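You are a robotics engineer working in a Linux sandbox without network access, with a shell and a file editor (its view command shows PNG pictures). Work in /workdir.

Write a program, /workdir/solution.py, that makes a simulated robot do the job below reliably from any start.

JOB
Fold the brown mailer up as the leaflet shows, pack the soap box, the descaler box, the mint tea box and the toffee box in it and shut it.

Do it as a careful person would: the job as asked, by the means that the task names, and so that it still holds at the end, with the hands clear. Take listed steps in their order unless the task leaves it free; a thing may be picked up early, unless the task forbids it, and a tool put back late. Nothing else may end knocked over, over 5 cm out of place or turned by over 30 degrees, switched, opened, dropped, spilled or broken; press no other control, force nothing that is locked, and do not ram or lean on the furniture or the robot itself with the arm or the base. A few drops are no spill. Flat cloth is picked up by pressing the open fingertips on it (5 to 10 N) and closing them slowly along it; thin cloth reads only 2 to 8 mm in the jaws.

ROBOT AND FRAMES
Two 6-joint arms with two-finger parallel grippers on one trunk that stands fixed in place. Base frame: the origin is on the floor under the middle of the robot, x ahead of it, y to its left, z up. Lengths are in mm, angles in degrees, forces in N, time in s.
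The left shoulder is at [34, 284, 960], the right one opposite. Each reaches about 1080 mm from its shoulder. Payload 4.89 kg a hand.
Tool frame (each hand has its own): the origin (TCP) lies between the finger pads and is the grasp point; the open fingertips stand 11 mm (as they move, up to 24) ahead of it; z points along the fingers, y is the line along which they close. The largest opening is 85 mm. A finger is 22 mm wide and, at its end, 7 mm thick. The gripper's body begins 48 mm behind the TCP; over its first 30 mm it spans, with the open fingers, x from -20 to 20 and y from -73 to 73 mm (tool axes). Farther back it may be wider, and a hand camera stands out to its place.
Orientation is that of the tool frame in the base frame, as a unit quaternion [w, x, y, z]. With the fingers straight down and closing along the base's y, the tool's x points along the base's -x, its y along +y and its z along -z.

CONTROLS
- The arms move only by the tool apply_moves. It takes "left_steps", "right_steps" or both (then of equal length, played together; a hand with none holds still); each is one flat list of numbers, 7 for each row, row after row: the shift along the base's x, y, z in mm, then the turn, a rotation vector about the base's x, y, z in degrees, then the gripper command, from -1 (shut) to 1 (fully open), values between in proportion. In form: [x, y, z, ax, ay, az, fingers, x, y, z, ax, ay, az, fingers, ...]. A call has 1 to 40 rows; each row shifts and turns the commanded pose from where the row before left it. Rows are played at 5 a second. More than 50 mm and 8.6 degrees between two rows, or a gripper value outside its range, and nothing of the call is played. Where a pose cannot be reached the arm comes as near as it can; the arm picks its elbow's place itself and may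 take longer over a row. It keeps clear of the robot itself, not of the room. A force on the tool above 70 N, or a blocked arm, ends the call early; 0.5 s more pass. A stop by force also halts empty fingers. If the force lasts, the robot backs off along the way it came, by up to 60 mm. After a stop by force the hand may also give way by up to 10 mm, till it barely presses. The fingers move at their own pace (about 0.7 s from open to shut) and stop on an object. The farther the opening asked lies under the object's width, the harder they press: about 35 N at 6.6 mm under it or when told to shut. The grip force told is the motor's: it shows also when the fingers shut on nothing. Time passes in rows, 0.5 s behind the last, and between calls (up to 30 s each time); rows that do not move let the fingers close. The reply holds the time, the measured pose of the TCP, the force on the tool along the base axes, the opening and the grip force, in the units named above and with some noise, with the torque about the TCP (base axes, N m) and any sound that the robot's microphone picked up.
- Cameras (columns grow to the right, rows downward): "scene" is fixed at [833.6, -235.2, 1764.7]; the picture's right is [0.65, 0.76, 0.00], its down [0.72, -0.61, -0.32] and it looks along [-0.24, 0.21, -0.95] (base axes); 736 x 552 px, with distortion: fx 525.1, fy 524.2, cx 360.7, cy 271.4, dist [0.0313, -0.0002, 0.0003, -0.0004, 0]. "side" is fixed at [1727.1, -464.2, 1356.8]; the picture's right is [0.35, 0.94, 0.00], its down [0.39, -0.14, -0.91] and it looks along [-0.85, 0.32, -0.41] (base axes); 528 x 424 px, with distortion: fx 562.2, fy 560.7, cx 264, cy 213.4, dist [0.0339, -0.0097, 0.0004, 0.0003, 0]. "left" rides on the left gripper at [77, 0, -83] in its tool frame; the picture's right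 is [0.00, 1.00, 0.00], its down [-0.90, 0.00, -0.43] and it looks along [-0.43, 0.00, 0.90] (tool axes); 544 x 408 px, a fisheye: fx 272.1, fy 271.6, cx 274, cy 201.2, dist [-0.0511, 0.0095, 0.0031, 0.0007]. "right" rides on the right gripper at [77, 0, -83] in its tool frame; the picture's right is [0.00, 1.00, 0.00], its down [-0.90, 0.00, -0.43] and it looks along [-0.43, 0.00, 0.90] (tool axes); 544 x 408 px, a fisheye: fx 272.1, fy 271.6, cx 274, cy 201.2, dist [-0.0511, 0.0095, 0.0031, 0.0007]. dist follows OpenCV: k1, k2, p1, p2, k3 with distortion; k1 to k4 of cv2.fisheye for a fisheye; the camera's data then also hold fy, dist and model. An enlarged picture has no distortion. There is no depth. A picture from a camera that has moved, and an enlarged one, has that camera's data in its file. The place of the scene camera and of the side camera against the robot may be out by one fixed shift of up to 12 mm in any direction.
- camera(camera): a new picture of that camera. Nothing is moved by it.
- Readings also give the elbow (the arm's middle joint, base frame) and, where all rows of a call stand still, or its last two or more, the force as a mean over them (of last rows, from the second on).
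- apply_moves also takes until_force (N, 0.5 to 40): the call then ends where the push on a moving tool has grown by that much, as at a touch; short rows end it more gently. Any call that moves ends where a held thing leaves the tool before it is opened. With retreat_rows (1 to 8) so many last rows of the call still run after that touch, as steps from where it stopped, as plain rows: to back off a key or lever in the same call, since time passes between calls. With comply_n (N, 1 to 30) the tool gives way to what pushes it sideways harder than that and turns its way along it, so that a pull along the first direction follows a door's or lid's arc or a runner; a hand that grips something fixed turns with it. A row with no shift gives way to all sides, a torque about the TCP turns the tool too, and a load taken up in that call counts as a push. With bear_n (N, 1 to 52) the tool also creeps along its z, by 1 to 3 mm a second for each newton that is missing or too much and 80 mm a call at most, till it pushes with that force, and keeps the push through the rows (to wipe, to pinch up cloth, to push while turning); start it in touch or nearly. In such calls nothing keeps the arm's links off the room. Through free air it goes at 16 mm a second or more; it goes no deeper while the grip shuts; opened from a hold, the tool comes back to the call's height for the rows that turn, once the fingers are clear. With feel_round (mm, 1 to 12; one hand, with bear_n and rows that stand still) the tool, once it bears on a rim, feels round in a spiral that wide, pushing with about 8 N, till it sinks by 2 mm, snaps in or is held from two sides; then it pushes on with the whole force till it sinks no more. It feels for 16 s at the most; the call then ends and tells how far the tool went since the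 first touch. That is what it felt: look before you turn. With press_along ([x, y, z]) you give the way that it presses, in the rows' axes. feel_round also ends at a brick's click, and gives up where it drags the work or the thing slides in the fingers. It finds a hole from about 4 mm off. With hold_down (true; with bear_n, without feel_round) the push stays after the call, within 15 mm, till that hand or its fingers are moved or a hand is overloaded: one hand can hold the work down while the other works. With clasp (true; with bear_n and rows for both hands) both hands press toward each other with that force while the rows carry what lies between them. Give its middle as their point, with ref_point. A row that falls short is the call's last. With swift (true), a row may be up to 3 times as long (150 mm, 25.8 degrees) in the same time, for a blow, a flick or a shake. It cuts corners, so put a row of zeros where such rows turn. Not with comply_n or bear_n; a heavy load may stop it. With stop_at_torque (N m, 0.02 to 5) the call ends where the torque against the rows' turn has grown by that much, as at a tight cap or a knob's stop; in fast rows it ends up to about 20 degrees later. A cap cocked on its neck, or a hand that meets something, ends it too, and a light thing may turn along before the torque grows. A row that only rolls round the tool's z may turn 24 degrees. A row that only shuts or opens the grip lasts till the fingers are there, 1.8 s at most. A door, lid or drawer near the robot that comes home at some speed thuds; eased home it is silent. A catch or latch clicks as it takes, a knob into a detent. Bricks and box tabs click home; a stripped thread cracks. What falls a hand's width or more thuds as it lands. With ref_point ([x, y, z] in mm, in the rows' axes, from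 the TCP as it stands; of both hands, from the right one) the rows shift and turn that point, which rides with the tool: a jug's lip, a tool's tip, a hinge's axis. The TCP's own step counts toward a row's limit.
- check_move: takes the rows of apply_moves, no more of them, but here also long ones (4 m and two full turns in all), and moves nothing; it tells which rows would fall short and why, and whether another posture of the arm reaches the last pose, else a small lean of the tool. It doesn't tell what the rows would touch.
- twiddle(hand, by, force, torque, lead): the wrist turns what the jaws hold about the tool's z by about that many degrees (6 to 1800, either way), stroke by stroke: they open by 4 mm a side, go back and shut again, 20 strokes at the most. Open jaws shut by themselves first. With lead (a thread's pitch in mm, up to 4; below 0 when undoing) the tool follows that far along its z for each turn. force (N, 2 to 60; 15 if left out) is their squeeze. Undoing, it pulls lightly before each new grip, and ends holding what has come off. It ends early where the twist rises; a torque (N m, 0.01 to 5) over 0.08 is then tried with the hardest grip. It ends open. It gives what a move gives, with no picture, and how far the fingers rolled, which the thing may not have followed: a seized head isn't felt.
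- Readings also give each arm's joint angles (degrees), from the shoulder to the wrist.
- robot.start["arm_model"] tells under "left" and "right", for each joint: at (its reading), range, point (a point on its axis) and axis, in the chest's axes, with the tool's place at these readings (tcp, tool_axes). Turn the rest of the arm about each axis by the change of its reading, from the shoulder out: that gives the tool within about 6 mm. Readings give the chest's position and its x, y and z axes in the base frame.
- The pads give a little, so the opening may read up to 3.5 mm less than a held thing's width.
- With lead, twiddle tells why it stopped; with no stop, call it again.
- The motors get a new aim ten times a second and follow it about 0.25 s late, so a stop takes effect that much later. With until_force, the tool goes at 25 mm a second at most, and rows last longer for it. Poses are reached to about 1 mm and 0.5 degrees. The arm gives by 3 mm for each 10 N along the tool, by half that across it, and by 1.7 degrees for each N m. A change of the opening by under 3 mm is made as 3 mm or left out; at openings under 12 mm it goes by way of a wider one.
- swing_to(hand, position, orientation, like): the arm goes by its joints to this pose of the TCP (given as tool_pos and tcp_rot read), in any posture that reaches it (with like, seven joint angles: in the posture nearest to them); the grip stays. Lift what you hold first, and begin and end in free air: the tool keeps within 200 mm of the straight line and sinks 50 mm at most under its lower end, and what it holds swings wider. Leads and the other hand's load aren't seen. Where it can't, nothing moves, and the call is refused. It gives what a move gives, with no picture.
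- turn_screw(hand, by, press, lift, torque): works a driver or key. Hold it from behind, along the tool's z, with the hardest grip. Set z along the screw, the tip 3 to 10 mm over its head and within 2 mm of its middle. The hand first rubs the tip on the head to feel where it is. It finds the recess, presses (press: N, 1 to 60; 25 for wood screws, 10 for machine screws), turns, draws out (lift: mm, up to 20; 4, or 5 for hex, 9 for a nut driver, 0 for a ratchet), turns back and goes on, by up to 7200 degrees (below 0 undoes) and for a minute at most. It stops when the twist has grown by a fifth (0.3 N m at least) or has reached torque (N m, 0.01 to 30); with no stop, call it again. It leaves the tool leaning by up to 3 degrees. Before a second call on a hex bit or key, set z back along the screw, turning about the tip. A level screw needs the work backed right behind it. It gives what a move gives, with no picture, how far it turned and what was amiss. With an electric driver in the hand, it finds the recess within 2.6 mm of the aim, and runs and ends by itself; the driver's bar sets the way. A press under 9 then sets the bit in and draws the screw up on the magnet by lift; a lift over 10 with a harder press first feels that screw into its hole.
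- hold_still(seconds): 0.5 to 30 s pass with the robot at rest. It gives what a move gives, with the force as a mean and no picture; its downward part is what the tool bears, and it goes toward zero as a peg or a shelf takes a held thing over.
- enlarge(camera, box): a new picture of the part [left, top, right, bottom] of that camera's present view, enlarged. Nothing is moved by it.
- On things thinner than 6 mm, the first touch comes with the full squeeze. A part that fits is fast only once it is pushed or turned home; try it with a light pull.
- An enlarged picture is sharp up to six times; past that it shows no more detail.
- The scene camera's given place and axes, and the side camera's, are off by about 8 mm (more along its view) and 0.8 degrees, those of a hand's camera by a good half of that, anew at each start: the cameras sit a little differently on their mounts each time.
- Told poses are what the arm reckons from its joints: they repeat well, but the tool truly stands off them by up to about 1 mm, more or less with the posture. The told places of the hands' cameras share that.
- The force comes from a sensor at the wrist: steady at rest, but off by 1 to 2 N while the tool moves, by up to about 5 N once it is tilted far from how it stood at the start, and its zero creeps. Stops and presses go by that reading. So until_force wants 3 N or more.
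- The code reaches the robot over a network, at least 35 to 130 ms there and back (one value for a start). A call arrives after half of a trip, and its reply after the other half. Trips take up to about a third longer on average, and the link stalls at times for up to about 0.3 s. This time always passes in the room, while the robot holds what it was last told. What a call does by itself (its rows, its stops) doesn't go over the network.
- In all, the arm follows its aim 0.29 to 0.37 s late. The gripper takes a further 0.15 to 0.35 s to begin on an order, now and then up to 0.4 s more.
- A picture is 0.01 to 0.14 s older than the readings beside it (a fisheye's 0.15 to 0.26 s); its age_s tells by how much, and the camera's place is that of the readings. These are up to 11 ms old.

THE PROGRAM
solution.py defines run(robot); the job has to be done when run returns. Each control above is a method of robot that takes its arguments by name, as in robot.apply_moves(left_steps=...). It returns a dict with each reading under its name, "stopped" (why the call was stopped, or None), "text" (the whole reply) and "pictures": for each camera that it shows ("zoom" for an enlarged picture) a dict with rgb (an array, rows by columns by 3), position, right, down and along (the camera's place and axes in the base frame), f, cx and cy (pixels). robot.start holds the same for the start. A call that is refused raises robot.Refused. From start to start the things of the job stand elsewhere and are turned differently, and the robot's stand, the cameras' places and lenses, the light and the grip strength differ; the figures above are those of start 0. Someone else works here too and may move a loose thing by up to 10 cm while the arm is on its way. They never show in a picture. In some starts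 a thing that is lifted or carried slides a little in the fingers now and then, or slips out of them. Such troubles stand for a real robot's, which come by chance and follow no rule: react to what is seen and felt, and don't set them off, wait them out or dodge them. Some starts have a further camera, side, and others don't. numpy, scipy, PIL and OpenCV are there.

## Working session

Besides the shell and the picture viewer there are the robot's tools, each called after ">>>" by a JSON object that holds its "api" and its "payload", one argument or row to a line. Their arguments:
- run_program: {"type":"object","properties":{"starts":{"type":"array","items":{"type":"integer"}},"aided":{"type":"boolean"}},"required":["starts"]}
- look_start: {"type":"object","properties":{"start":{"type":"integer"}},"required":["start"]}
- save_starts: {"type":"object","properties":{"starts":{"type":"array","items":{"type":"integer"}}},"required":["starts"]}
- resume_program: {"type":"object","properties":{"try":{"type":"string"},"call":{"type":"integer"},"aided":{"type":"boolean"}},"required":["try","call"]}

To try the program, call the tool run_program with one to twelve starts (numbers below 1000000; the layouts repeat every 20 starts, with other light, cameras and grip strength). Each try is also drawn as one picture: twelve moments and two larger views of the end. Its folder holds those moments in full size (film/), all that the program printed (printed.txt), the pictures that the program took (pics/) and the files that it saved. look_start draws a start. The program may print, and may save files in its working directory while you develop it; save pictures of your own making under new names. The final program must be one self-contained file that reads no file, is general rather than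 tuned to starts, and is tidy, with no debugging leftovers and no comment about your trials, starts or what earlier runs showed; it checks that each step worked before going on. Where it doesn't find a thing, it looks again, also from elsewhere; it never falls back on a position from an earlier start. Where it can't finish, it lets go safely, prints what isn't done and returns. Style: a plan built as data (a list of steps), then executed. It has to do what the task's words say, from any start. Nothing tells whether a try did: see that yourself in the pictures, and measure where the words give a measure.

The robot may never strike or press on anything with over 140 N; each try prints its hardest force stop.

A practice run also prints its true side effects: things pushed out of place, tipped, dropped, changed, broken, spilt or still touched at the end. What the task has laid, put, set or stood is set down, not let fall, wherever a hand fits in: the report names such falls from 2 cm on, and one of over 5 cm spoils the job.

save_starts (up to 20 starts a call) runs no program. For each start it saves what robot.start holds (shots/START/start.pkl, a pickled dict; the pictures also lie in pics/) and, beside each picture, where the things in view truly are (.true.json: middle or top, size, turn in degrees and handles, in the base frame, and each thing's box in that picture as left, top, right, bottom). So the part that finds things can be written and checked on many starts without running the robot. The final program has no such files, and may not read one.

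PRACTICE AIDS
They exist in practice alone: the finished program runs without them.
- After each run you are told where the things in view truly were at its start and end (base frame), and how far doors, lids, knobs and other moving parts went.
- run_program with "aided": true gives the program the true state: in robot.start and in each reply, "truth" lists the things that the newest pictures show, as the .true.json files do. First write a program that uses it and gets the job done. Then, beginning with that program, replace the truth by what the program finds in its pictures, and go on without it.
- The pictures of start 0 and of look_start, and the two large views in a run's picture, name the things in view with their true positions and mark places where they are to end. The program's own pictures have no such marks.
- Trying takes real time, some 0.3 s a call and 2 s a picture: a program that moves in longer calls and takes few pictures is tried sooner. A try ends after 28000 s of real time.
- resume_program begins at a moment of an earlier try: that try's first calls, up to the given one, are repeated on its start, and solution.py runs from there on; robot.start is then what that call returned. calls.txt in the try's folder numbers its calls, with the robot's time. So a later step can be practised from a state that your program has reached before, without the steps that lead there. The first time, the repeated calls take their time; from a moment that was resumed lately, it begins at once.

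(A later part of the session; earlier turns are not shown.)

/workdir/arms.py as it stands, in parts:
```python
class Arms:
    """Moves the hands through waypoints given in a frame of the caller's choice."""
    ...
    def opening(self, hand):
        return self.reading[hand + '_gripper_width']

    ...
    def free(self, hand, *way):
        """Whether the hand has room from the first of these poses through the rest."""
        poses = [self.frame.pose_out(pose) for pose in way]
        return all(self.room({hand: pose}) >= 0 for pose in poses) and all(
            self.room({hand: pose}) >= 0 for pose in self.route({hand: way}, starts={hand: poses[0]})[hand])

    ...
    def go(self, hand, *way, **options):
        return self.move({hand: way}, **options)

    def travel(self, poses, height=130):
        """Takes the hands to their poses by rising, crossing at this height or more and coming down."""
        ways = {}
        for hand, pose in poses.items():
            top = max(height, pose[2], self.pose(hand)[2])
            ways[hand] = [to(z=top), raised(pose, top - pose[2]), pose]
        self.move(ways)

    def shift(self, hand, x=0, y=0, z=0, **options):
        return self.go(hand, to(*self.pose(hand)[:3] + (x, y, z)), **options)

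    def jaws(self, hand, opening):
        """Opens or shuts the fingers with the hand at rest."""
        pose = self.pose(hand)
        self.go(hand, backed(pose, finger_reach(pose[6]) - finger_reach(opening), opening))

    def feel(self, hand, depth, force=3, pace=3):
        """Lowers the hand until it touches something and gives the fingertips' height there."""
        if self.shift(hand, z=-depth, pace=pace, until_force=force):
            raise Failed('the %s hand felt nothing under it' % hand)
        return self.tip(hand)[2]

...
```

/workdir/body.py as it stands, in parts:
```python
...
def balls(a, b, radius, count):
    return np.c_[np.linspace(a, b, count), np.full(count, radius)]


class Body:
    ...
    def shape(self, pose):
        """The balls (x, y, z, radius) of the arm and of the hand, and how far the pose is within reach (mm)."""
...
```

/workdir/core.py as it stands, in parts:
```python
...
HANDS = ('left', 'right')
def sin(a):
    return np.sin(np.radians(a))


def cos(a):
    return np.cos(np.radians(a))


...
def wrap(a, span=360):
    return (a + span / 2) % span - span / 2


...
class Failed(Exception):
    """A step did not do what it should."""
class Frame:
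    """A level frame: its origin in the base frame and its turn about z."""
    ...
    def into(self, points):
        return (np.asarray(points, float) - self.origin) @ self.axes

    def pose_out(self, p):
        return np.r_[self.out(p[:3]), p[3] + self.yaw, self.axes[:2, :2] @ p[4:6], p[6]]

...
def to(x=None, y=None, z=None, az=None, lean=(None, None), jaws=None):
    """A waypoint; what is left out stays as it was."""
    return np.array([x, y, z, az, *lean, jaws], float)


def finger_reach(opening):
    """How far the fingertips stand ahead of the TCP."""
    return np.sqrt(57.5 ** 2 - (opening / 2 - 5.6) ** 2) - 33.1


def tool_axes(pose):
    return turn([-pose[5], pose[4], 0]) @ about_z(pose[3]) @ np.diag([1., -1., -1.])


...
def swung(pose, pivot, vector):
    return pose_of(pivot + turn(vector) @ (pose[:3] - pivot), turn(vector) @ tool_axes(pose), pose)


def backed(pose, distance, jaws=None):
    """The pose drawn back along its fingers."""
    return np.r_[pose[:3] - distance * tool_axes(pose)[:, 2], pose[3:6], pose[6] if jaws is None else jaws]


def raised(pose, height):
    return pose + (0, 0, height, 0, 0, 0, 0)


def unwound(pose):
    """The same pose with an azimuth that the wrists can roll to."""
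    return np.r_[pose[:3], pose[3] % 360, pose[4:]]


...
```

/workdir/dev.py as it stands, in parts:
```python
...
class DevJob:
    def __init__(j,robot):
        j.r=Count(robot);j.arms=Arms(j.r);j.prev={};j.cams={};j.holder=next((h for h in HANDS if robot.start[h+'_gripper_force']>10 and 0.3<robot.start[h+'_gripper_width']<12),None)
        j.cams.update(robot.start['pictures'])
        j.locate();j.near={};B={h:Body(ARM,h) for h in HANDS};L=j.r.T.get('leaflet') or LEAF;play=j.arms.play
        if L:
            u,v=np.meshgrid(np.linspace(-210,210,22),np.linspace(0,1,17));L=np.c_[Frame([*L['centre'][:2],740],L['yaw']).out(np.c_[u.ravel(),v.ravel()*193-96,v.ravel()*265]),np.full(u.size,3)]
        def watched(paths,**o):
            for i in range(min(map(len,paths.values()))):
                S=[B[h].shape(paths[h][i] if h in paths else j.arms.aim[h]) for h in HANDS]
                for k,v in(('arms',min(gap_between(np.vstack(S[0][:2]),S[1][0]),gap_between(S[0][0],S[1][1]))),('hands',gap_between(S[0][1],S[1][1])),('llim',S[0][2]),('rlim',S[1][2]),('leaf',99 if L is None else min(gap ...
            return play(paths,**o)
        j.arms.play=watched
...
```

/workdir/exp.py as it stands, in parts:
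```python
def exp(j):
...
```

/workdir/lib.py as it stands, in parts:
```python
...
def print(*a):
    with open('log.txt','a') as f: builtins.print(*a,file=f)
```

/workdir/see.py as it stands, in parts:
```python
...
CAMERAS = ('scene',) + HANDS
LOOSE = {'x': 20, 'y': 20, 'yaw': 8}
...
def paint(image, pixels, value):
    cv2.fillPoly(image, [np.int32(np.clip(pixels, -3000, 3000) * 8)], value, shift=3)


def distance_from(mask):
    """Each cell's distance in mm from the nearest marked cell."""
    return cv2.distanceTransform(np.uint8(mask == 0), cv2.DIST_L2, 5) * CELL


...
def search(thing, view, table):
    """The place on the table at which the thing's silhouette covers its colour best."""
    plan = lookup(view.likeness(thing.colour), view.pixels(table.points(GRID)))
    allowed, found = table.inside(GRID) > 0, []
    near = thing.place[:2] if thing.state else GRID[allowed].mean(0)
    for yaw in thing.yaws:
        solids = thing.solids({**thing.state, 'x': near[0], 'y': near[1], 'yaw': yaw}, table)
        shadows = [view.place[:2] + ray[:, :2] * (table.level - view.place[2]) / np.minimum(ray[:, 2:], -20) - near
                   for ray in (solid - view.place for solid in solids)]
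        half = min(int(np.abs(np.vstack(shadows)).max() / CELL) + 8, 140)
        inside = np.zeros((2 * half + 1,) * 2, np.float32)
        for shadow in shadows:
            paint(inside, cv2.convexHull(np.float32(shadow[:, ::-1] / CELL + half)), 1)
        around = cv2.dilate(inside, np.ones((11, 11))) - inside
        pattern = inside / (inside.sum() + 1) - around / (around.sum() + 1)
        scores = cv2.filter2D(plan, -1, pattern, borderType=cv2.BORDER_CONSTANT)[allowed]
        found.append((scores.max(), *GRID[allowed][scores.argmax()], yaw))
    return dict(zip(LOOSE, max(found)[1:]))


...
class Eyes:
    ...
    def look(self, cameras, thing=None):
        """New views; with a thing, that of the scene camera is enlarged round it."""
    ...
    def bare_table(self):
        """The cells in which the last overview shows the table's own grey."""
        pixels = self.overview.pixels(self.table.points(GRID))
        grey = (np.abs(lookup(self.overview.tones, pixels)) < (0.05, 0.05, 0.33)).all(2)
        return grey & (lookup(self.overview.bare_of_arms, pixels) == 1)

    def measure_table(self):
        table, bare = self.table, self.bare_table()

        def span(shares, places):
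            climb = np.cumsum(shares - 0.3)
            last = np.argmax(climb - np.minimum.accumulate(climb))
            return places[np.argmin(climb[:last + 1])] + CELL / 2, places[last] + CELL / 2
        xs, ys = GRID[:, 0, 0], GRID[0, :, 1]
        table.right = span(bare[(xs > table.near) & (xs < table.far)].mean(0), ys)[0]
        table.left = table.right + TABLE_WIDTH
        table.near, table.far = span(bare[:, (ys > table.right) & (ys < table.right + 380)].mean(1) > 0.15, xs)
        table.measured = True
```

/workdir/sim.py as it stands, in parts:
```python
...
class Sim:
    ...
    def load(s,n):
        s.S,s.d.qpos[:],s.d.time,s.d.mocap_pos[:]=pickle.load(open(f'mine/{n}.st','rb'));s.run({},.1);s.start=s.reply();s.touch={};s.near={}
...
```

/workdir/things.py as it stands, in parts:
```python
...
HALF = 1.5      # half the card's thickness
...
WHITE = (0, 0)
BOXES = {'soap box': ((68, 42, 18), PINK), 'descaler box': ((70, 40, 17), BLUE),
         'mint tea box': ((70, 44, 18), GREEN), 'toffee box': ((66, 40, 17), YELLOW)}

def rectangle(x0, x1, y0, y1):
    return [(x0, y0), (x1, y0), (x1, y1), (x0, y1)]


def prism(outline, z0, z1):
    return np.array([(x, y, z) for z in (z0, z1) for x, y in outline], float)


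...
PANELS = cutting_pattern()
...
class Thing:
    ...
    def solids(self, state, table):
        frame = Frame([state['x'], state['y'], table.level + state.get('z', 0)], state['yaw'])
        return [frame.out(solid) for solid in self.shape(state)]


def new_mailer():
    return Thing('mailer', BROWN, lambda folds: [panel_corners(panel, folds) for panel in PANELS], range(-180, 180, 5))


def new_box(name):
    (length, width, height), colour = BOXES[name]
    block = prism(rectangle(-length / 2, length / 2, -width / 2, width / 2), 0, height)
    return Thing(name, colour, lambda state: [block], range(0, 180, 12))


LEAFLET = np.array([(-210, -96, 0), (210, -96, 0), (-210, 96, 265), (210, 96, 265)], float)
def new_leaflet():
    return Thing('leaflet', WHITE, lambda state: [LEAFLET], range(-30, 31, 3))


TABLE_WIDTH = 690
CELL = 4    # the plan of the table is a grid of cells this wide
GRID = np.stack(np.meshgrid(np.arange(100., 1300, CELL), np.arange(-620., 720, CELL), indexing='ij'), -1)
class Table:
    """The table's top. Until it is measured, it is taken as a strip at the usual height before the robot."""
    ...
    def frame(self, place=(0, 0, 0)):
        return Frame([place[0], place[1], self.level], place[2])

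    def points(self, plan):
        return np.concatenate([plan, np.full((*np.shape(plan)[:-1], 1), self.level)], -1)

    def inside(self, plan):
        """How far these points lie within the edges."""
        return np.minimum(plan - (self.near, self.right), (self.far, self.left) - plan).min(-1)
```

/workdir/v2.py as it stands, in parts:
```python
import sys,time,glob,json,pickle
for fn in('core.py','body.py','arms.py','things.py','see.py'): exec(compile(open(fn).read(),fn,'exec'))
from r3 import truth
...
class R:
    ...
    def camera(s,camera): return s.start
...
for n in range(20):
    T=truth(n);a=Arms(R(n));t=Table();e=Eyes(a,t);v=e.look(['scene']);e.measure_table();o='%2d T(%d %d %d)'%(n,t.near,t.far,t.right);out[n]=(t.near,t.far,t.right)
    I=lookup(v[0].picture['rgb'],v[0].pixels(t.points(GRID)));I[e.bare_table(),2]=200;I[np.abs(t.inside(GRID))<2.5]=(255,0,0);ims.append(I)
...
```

View /workdir/mine/m.png

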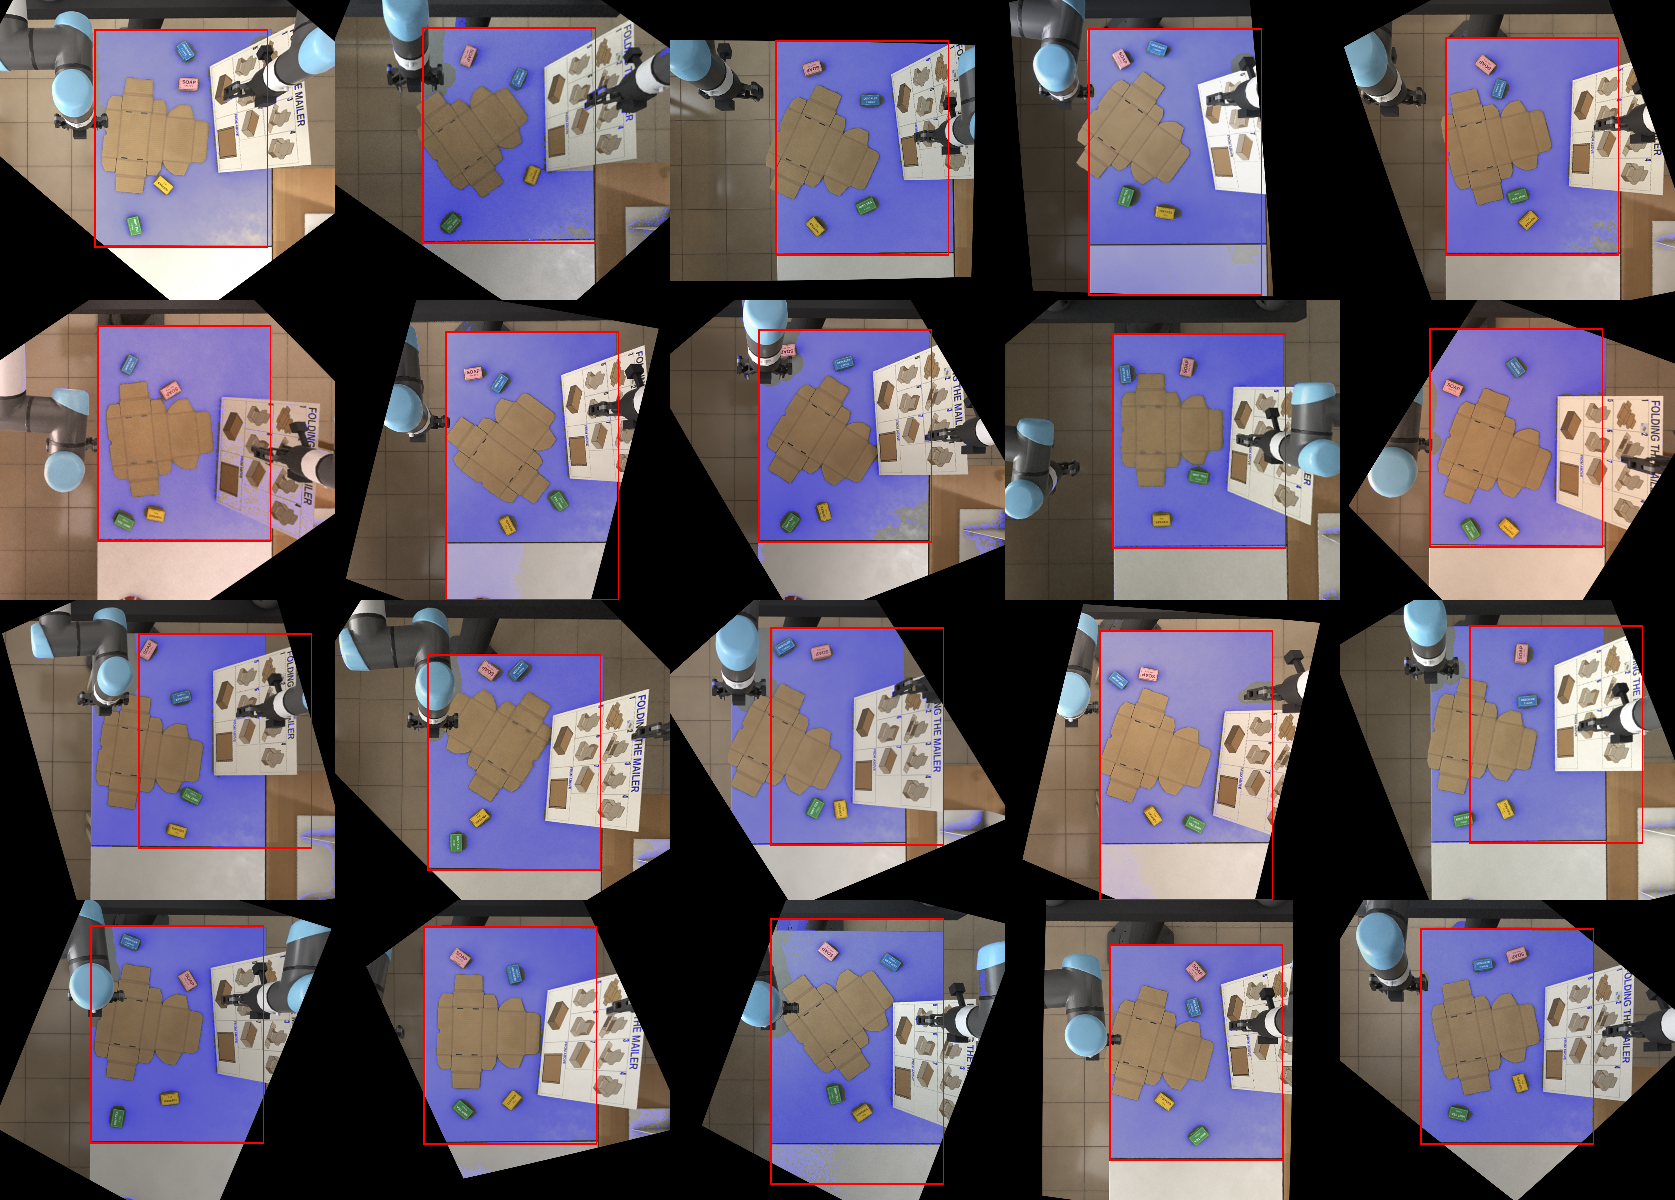

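```bash
cd /workdir && python - <<'E'
s=open('see.py').read()
s=s[:s.index("    def measure_table(self):")]+'''    def measure_table(self, mailer):
        """Finds the table's right and near edges in the last overview."""
        table, xs, ys = self.table, GRID[:, 0, 0], GRID[0, :, 1]
        top = self.bare_table() | footprint(mailer.solids(mailer.state, table))

        def beginning(shares, places):
            climb = np.cumsum(np.sign(shares - 0.55))
            end = np.argmax(climb - np.minimum.accumulate(climb))
            return places[np.argmin(climb[:end + 1])] + CELL / 2
        table.right = beginning(top[(xs > table.near) & (xs < table.near + TABLE_SIZE[0])].mean(0), ys)
        table.near = beginning(top[:, (ys > table.right) & (ys < table.right + TABLE_SIZE[1] / 2)].mean(1), xs)
        table.far, table.left, table.measured = table.near + TABLE_SIZE[0], table.right + TABLE_SIZE[1], True
'''
s=s.replace('''def distance_from(mask):''','''def footprint(solids):
    mask = np.zeros(GRID.shape[:2], np.uint8)
    for solid in solids:
        paint(mask, cv2.convexHull(np.float32((solid[:, :2] - GRID[0, 0])[:, ::-1] / CELL)), 1)
    return mask > 0


def distance_from(mask):''')
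s=s.replace("allowed, found = table.inside(GRID) > 0, []","allowed, found = table.inside(GRID) > (-20 if table.measured else -200), []")
open('see.py','w').write(s)
s=open('things.py').read()
s=s.replace("TABLE_WIDTH = 690","TABLE_SIZE = 860, 700")
open('things.py','w').write(s)
s=open('v2.py').read()
s=s.replace("e.measure_table();","m=new_mailer();print(e.find(m,v,share=.5),end=' ');e.measure_table(m);d=m.place[:2]-T['brown mailer']['centre'][:2];").replace("out[n]=(t.near,t.far,t.right)","out[n]=(t.near-d[0],t.right-d[1])")
open('v2.py','w').write(s)
E
python v2.py | cut -c1-60; python -c "
import json;print({k:[round(x) for x in v] for k,v in json.load(open('/workdir/tables.json')).items()})"
cat > job.py <<'E'


# ---------------------------------------------------------------- the state of the job

HAND_OF = {-1: 'left', 1: 'right'}
HOME = {'left': to(330, 560, 340, 180, (0, 0)), 'right': to(350, -520, 340, 180, (0, 0))}
STATION_X = 596     # the mailer is folded this far ahead, its lid away from the robot, its right side off the table
OVERHUNG, SUPPORTED = 45, 115   # how far its middle lies within the table's edge


class Job:
    def __init__(self, robot):
        self.arms, self.table = Arms(robot), Table()
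        self.eyes = Eyes(self.arms, self.table)
        self.mailer, self.leaflet = new_mailer(), new_leaflet()
        self.boxes = {name: new_box(name) for name in BOXES}
        self.holder = None      # the hand that pinches the front wall
        self.carrier = None     # the hand that holds a box
        self.locked = set()     # panels that can no longer swing
        self.inset = OVERHUNG

    def station(self):
        return np.array([STATION_X, self.table.right + self.inset, -90])

    def work_at(self, place=(0, 0, 0)):
        """From here on the hands' waypoints are given in the frame of this place on the table."""
        self.arms.frame = self.table.frame(place)
        return self.arms

    def go_home(self, *hands):
        self.work_at().travel({hand: HOME[hand] for hand in hands or HANDS})

    def spreads(self, thing):
        return {**LOOSE, **{key: 2 if key in self.locked else 12 for key in thing.state if key in PANELS}}

    def find(self, thing, cameras):
        if not self.eyes.find(thing, self.eyes.look(cameras, thing), self.spreads(thing)):
            raise Failed('the %s is not to be seen as expected' % thing.name)

    def locate(self, cameras=CAMERAS):
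        self.find(self.mailer, cameras)
        self.mailer.state['yaw'] = wrap(self.mailer.state['yaw'])
        return self.work_at(self.mailer.place)

    def seek(self, thing):
        """Looks for a thing all over the table, first from above and then with the right hand's camera."""
        self.go_home()
        places = [(x, self.table.right + y) for y in (100, 280) for x in (400, 620, 840)]
        views = self.eyes.look(['scene'])
        while not self.eyes.find(thing, views, self.spreads(thing), 0.3 if thing is self.leaflet else 0.6):
            if not places:
                raise Failed('the %s is nowhere to be seen' % thing.name)
            self.arms.travel({'right': to(*places.pop(0), 320, 180, (0, 0), 85)})
            views = self.eyes.look(['right'])


def find_table(job):
    job.seek(job.mailer)
    job.eyes.measure_table(job.mailer)


def touch_table(job):
    job.go_home()
    job.eyes.look(['scene'])
    spots = GRID[(distance_from(~job.eyes.bare_table()) > 45) & (job.table.inside(GRID) > 50)]
    if not len(spots):
        raise Failed('no bare spot on the table')
    spot = spots[np.linalg.norm(spots - job.station()[:2], axis=1).argmin()]
    job.arms.travel({'right': to(*spot, 25, 180, (0, 0), 0)})
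    job.table.level += job.arms.feel('right', 50)
    job.work_at().go('right', to(z=100))


def calibrate(job):
    """Finds how the three cameras sit on their mounts, from views of the flat mailer."""
    arms, views = job.work_at(), []
    x, y, _ = job.table.frame(job.mailer.place).out([*BALANCE, 0])
    for pose in (to(x + 30, y - 40, 230, 180), to(x, y - 20, 200, 265), to(x - 110, y - 30, 170, 330)):
        arms.go('right', to(lean=(0, 0), jaws=85), pose)
        views += job.eyes.look(['right'], job.mailer)
    job.go_home('right')
    views += job.eyes.look(['scene'], job.mailer)
    arms.travel({'left': to(x - 60, y, 260, 180, (0, 0), 85)})
    views += job.eyes.look(['left'], job.mailer)
    job.go_home('left')
    play = {(camera, axis): (8 if axis < 3 else 0.8) / (1 if camera == 'scene' else 2) for camera, axis in job.eyes.mounts}
    if not job.eyes.find(job.mailer, views, {**LOOSE, **play}, 0.88):
        raise Failed('the views of the mailer do not agree')


def survey(job):
    find_table(job)
    for thing in (job.leaflet, *job.boxes.values()):
        if not job.eyes.find(thing, [job.eyes.overview], share=0.3 if thing is job.leaflet else 0.7):
            job.seek(thing)
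    corners = job.table.frame(job.leaflet.place).out(LEAFLET)
    job.arms.obstacles = np.vstack([balls(*ends, 3, 22) for ends in np.linspace(corners[:2], corners[2:], 17)])
E
cat > push.py <<'E'


# ---------------------------------------------------------------- sliding the flat mailer to the table's edge

BALANCE, GYRATION = (0, 50), 165    # the flat mailer's centre of mass and the radius of its friction
OUTLINE = np.array([complex(x, y) for panel in PANELS.values() for x, y, z in panel[3] if z > 0 and abs(x) > 55])

# The shut fingers fit these nooks of the outline, and can push there in these directions.
NOOKS = (((156, -71.5), (95, 115, 135, 155, 175)), ((156, 71.5), (185, 205, 225, 245, 265)),
         ((94.5, 239), (195, 220, 245)))
PUSHES = np.array([(s * x, y, 90 + s * (way - 90), length) for s in (-1, 1) for (x, y), ways in NOOKS
                   for way in ways for length in (12, 24, 38, 54, 72, 92, 115)])


def heading(angle):
    return np.exp(1j * np.radians(angle))


def as_pairs(numbers):
    return np.stack([numbers.real, numbers.imag], -1)


def laid(places, points):
    """Points of the pattern, as complex numbers, with the mailer at these places."""
    return places[..., :1] + 1j * places[..., 1:2] + heading(places[..., 2:]) * points


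def pushed(places, pushes, part=1):
    """Where a push takes the flat mailer, by the usual model of slow sliding."""
    x, y, way, length = np.moveaxis(pushes, -1, 0)
    spin = np.degrees(((x - BALANCE[0]) * sin(way) - (y - BALANCE[1]) * cos(way)) * length * part / GYRATION ** 2)
    yaw, balance = places[..., 2], complex(*BALANCE)
    middle = laid(places, balance)[..., 0] + length * part * np.sinc(spin / 360) * heading(yaw + way + spin / 2)
    origin = middle - heading(yaw + spin) * balance
    return np.stack([origin.real, origin.imag, yaw + spin], -1)


def misfit(job, places):
    """Under 1 where the front wall's right end juts out over the table's edge and both arms can work on it."""
    off = places - (650, job.table.right + 60, -50)
    return np.max(np.abs([off[..., 0] / 60, off[..., 1] / 26, wrap(off[..., 2]) / 20]), 0)


def hazard(job, places, boxes):
    """A cost for places near the leaflet, on a box or too far off the table."""
    rim, leaflet = laid(places, OUTLINE), job.leaflet.place
    local = (rim - complex(*leaflet[:2])) / heading(leaflet[2])
    gap = np.maximum(np.abs(local.real) - LEAFLET[1, 0], LEAFLET[1, 1] - local.imag).min(-1)
    support = job.table.inside(as_pairs(laid(places, complex(*BALANCE))[..., 0]))
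    cost = np.maximum(30 - gap, 0) / 6 + np.maximum(75 - support, 0) / 6
    for box in boxes:
        cost = cost + np.maximum(60 - np.abs(rim - complex(*box.place[:2])).min(-1), 0) / 60
    return cost


def push_way(place, push):
    """The right hand's poses for a push: down beside the nook, along with the mailer, back a little and up."""
    x, y, way, length = push
    nook = complex(x, y)
    clear = nook + 9 * complex(np.sign(x), np.sign(y))
    places = [pushed(place, push, part) for part in np.linspace(0, 1, 7)]
    roll = 180 + wrap(places[3][2] - 90, 180) - places[3][2]
    stops = [(place, clear, 70), (place, clear, 0.2), *[(each, nook, 0.2) for each in places],
             (places[-1], nook - 4 * heading(way), 0.2), (places[-1], clear, 70)]
    return [to(*as_pairs(laid(each, point))[0], z, each[2] + roll, (0, 0), 0) for each, point, z in stops]


def plan_pushes(job, boxes):
    """The cheapest series of pushes that a beam search finds, of those whose first push the right hand can make."""
    start = job.mailer.place
    places, costs, series, options = start[None], np.zeros(1), [[]], []
    for _ in range(4):
        ends = pushed(places[:, None], PUSHES)
        spent = costs[:, None] + 0.25 + PUSHES[:, 3] / 400
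        spent += sum(hazard(job, pushed(places[:, None], PUSHES, part), boxes) for part in (0.3, 0.65, 1))
        totals = spent + np.maximum(misfit(job, ends), 0.4)
        best = np.unravel_index(np.argsort(totals, axis=None)[:60], totals.shape)
        places, costs, series = ends[best], spent[best], [series[i] + [j] for i, j in zip(*best)]
        options += zip(totals[best], series)
    barred = set()
    for _, pushes in sorted(options):
        if pushes[0] not in barred and job.work_at().free('right', *push_way(start, PUSHES[pushes[0]])):
            return PUSHES[pushes]
        barred.add(pushes[0])
    raise Failed('no way to push the mailer')


def slide_to_edge(job):
    job.go_home('left')
    for _ in range(10):
        x, y, _ = job.table.frame(job.mailer.place).out([*BALANCE, 0])
        job.work_at().travel({'right': to(x, y - 30, 220, 220, (0, 0), 0)})
        job.locate(['right'])
        place = job.mailer.place
        if misfit(job, place) < 1:
            return
        push = plan_pushes(job, job.boxes.values())[0]
        job.work_at().travel({'right': push_way(place, push)[0]})
        job.locate(['right'])
        if np.abs(wrap(job.mailer.place - place)).max() < 6:
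            _, down, *along, up = push_way(job.mailer.place, push)
            job.work_at().go('right', raised(down, 12))
            job.arms.go('right', raised(down, 4), down, *along, pace=12)
            job.arms.go('right', up)
    raise Failed('the mailer does not slide into place')
E
cat > boxes.py <<'E'


# ---------------------------------------------------------------- handling the four boxes

# Where each box goes in the mailer. The lid's wings and tuck flap need the room along the side and front walls.
BERTHS = {'soap box': (-43.5, 27), 'descaler box': (40, 27), 'mint tea box': (-42.5, -21), 'toffee box': (40, -21)}
TIPPED = 10     # a box is set in tipped by this much, which keeps the knuckles off the side wall
HOVER = 90


def grasps():
    """Ways to take a box, upright ones first: the pose in the box's frame, the side of the box that the jaws
    span, and how far they are askew (they turn the box square as they shut). A leaning hand reaches farther."""
    for lean in range(0, 61, 5):
        for side, skew in ((1, 0), (1, -12), (1, 12), (0, 0), (1, -25), (1, 25)):
            for way in (90 - 90 * side, 270 - 90 * side):
                out = min(lean, 15) * side
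                yield to(out * cos(way), out * sin(way), 5 + 11 * sin(lean), way + 180 * (lean > 35) + 90 * (1 - side) * 0,
                         (lean * cos(way), lean * sin(way)), 85 - 15 * side), side, skew


def placed(place, pose, skew=0):
    """A pose given in the frame of a place, in the table's frame."""
    pose = np.r_[pose[:3], Frame(yaw=skew).pose_out(pose)[3:]]
    return unwound(Frame([*place[:2], 0], place[2]).pose_out(pose))


def fingers_clear(job, box, pose):
    spread = tool_axes(pose)[:2, 1] * (pose[6] / 2 + 6)
    for other in job.boxes.values():
        tips = job.table.frame(other.place).into(job.table.points([pose[:2] + spread, pose[:2] - spread]))
        if other is not box and (np.abs(tips[:, :2]) < np.array(BOXES[other.name][0][:2]) / 2 + 13).all(1).any():
            return False
    return True


def choose_grasp(job, box, choices, hands=('right', 'left')):
    for hand in hands:
        for grasp, side, skew in choices:
            pose = placed(box.place, grasp, skew)
            if 15 < pose[3] < 345 and fingers_clear(job, box, pose) and job.arms.free(
                    hand, backed(pose, HOVER), pose, raised(pose, 35)):
                return hand, pose, grasp, BOXES[box.name][0][side]
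    raise Failed('the %s is out of reach' % box.name)


def check_hold(job, box, span):
    if not span - 6 < job.arms.opening(job.carrier) < span + 4 or job.arms.reading[job.carrier + '_gripper_force'] < 4:
        box.lost = True
        raise Failed('the %s is not in the jaws' % box.name)


def pick_up(job, box, choices, hands=('right', 'left')):
    """Takes a box after a close look at it. Gives the hand's pose in the box's frame and the width held."""
    arms = job.work_at()
    for _ in range(4):
        hand, pose, grasp, span = choose_grasp(job, box, choices, hands)
        job.go_home(*set(HANDS) - {hand})
        arms.travel({hand: backed(pose, HOVER)})
        job.find(box, [hand])
        again = choose_grasp(job, box, choices, hands)
        if again[0] == hand and np.abs(again[1] - pose).max() < 14:
            break
    else:
        raise Failed('the %s does not stay put' % box.name)
    _, pose, grasp, span = again
    arms.go(hand, backed(pose, 45), pose, pace=20)
    arms.jaws(hand, span - 8)
    job.carrier = hand
    arms.shift(hand, z=35, pace=15)
    check_hold(job, box, span)
    return backed(grasp, finger_reach(grasp[6]) - finger_reach(span - 8), span - 8), span


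def set_down(job, box, span, depth, opening):
    check_hold(job, box, span)
    job.arms.feel(job.carrier, depth, pace=2)
    job.arms.jaws(job.carrier, opening)
    hand, job.carrier = job.carrier, None
    job.arms.go(hand, backed(job.arms.pose(hand), 30), pace=8)
    job.arms.go(hand, backed(job.arms.pose(hand), HOVER - 30))


def parking_room(job, box):
    """For each cell, how far a box there stays clear of the edges, the other boxes and all that folding sweeps."""
    places = [job.mailer.place]
    if misfit(job, places[0]) > 1:
        for push in plan_pushes(job, ()):
            places += [pushed(places[-1], push, part) for part in (0.25, 0.5, 0.75, 1)]
    places += list(np.linspace(places[-1] - (0, 0, places[-1][2] - wrap(places[-1][2])), job.station(), 6))
    swept = [solid for place in places for solid in job.mailer.solids(dict(zip(LOOSE, place)), job.table)]
    swept += [job.table.frame(job.station()).out(prism(rectangle(-290, 0, -110, 290), 0, 0))]
    room = np.minimum(distance_from(footprint(swept)) - 50, job.table.inside(GRID) - 42)
    for other in job.boxes.values():
        if other is not box:
            room = np.minimum(room, np.linalg.norm(GRID - other.place[:2], axis=2) - 100)
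    return room


def park(job, name):
    """Puts a box out of the mailer's way, where the right hand can take it upright."""
    box, arms = job.boxes[name], job.work_at()
    room, distance = parking_room(job, box), np.linalg.norm(GRID - box.place[:2], axis=2)
    if room.flat[distance.argmin()] > 0 and box.place[0] < STATION_X and arms.free('right', packing_pose(box.place)):
        return
    grasp, span = pick_up(job, box, list(grasps()))
    hand, lifted = job.carrier, arms.pose(job.carrier)
    merit = (np.minimum(room, 25) - distance / 15)[::4, ::4]
    spots = GRID[::4, ::4][GRID[::4, ::4, 0] < STATION_X][np.argsort(-merit[GRID[::4, ::4, 0] < STATION_X])]
    for place in ((*spot, yaw) for spot in spots[:150] for yaw in lifted[3] - grasp[3] + np.array([0, 40, -40, 80, -80, 120, -120])):
        pose = placed(place, grasp)
        if 15 < pose[3] < 345 and arms.free('right', packing_pose(place)) and arms.free(
                hand, lifted, raised(pose, 35), pose, backed(pose, HOVER)):
            break
    else:
        raise Failed('no room to put the %s' % name)
    arms.go(hand, raised(pose, 35), raised(pose, 12), pace=30)
    set_down(job, box, span, 20, min(span + 24, 85))
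    box.place = place
    job.find(box, [hand])
    if np.linalg.norm(box.place[:2] - place[:2]) > 25:
        raise Failed('the %s is not where it was put' % name)


PACKING_GRASPS = [(to(0, -5 * s, 10, 180 + 90 * s, (0, -12 * s), 85), 0, 0) for s in (1, -1)]


def packing_pose(place):
    return min((placed(place, grasp) for grasp, _, _ in PACKING_GRASPS), key=lambda pose: abs(pose[3] - 200))


def pack(job, name):
    box, (x, y), (length, width, _) = job.boxes[name], BERTHS[name], BOXES[name][0]
    release_front_wall(job)
    grasp, span = pick_up(job, box, PACKING_GRASPS, ['right'])
    s = np.sign(x)
    level = placed((x, y, 270 - grasp[3]), raised(grasp, 2 * HALF))
    pose = swung(level, np.array([x - s * length / 2, y, 2 * HALF]), [0, -s * TIPPED, 0])
    inward = (-12 * s, 0, 0, 0, 0, 0, 0)
    arms = job.work_at(job.mailer.place)
    arms.go('right', to(z=105), to(0, -90, 105, 270, level[4:6]), pace=30)
    check_hold(job, box, span)
    job.locate(['scene', 'right'])
    arms.go('right', raised(pose + inward, 85), raised(pose + inward, 24), raised(pose, 22), pace=15)
    set_down(job, box, span, 28, span + 7)
    box.place = *arms.frame.out([x, y, 0])[:2], arms.frame.yaw
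    box.state['z'] = 2 * HALF
    arms.go('right', to(0, 0, 130, 270, (0, -8), 85))
    job.find(box, ['right'])
E
```

```text
True  0 T(218 1078 -226) ma(9 10 0)0.94 le(1 5 0)0.61 so(-2 
True  1 T(214 1074 -270) ma(-3 -26 0)0.98 le(-5 -5 0)0.52 so
True  2 T(266 1126 -198) ma(-11 6 0)0.78 le(0 1 0)0.73 so(-1
True  3 T(214 1074 -286) ma(3 13 0)0.96 le(1 3 0)0.81 so(0 -
True  4 T(250 1110 -198) ma(-8 1 0)0.97 le(1 0 0)0.64 so(0 -
True  5 T(202 1062 -230) ma(-11 17 0)0.99 le(3 -1 -1)0.46 so
True  6 T(230 1090 -178) ma(7 17 0)0.85 le(-1 -3 0)0.93 so(6
True  7 T(390 1250 -266) ma(0 -20 0)0.86 le(0 -4 0)0.79 so(9
True  8 T(234 1094 -186) ma(17 9 0)0.98 le(0 -5 0)0.74 so(2 
True  9 T(214 1074 -242) ma(7 -11 0)0.91 le(0 5 0)0.70 so(-2
True 10 T(498 1358 -254) ma(15 -4 0)0.98 le(2 0 0)0.72 so(47
True 11 T(422 1282 -250) ma(6 2 -1)0.98 le(4 0 0)0.50 so(571
True 12 T(338 1198 -322) ma(0 -26 0)0.95 le(1 0 0)0.60 so(0 
True 13 T(222 1082 -238) ma(4 9 0)0.99 le(-2 0 0)0.94 so(2 -
True 14 T(206 1066 -258) ma(-6 -7 0)0.94 le(-2 0 0)0.66 so(-
True 15 T(202 1062 -230) ma(-5 -4 0)0.92 le(0 0 0)0.72 so(0 
True 16 T(210 1070 -262) ma(-2 -13 0)0.96 le(0 0 0)0.67 so(0
True 17 T(222 1082 -210) ma(6 -18 0)0.99 le(1 -2 0)0.83 so(2
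True 18 T(278 1138 -202) ma(14 -5 0)1.00 le(0 0 0)0.80 so(3 
True 19 T(218 1078 -294) ma(3 1 0)0.98 le(1 -2 0)0.75 so(3 0
{'0': [208, -237], '1': [218, -244], '2': [278, -204], '3': [211, -299], '4': [258, -200], '5': [213, -247], '6': [222, -196], '7': [391, -245], '8': [217, -196], '9': [207, -231], '10': [483, -249], '11': [415, -252], '12': [336, -295], '13': [218, -248], '14': [212, -250], '15': [207, -225], '16': [212, -249], '17': [216, -191], '18': [264, -197], '19': [215, -296]}
```

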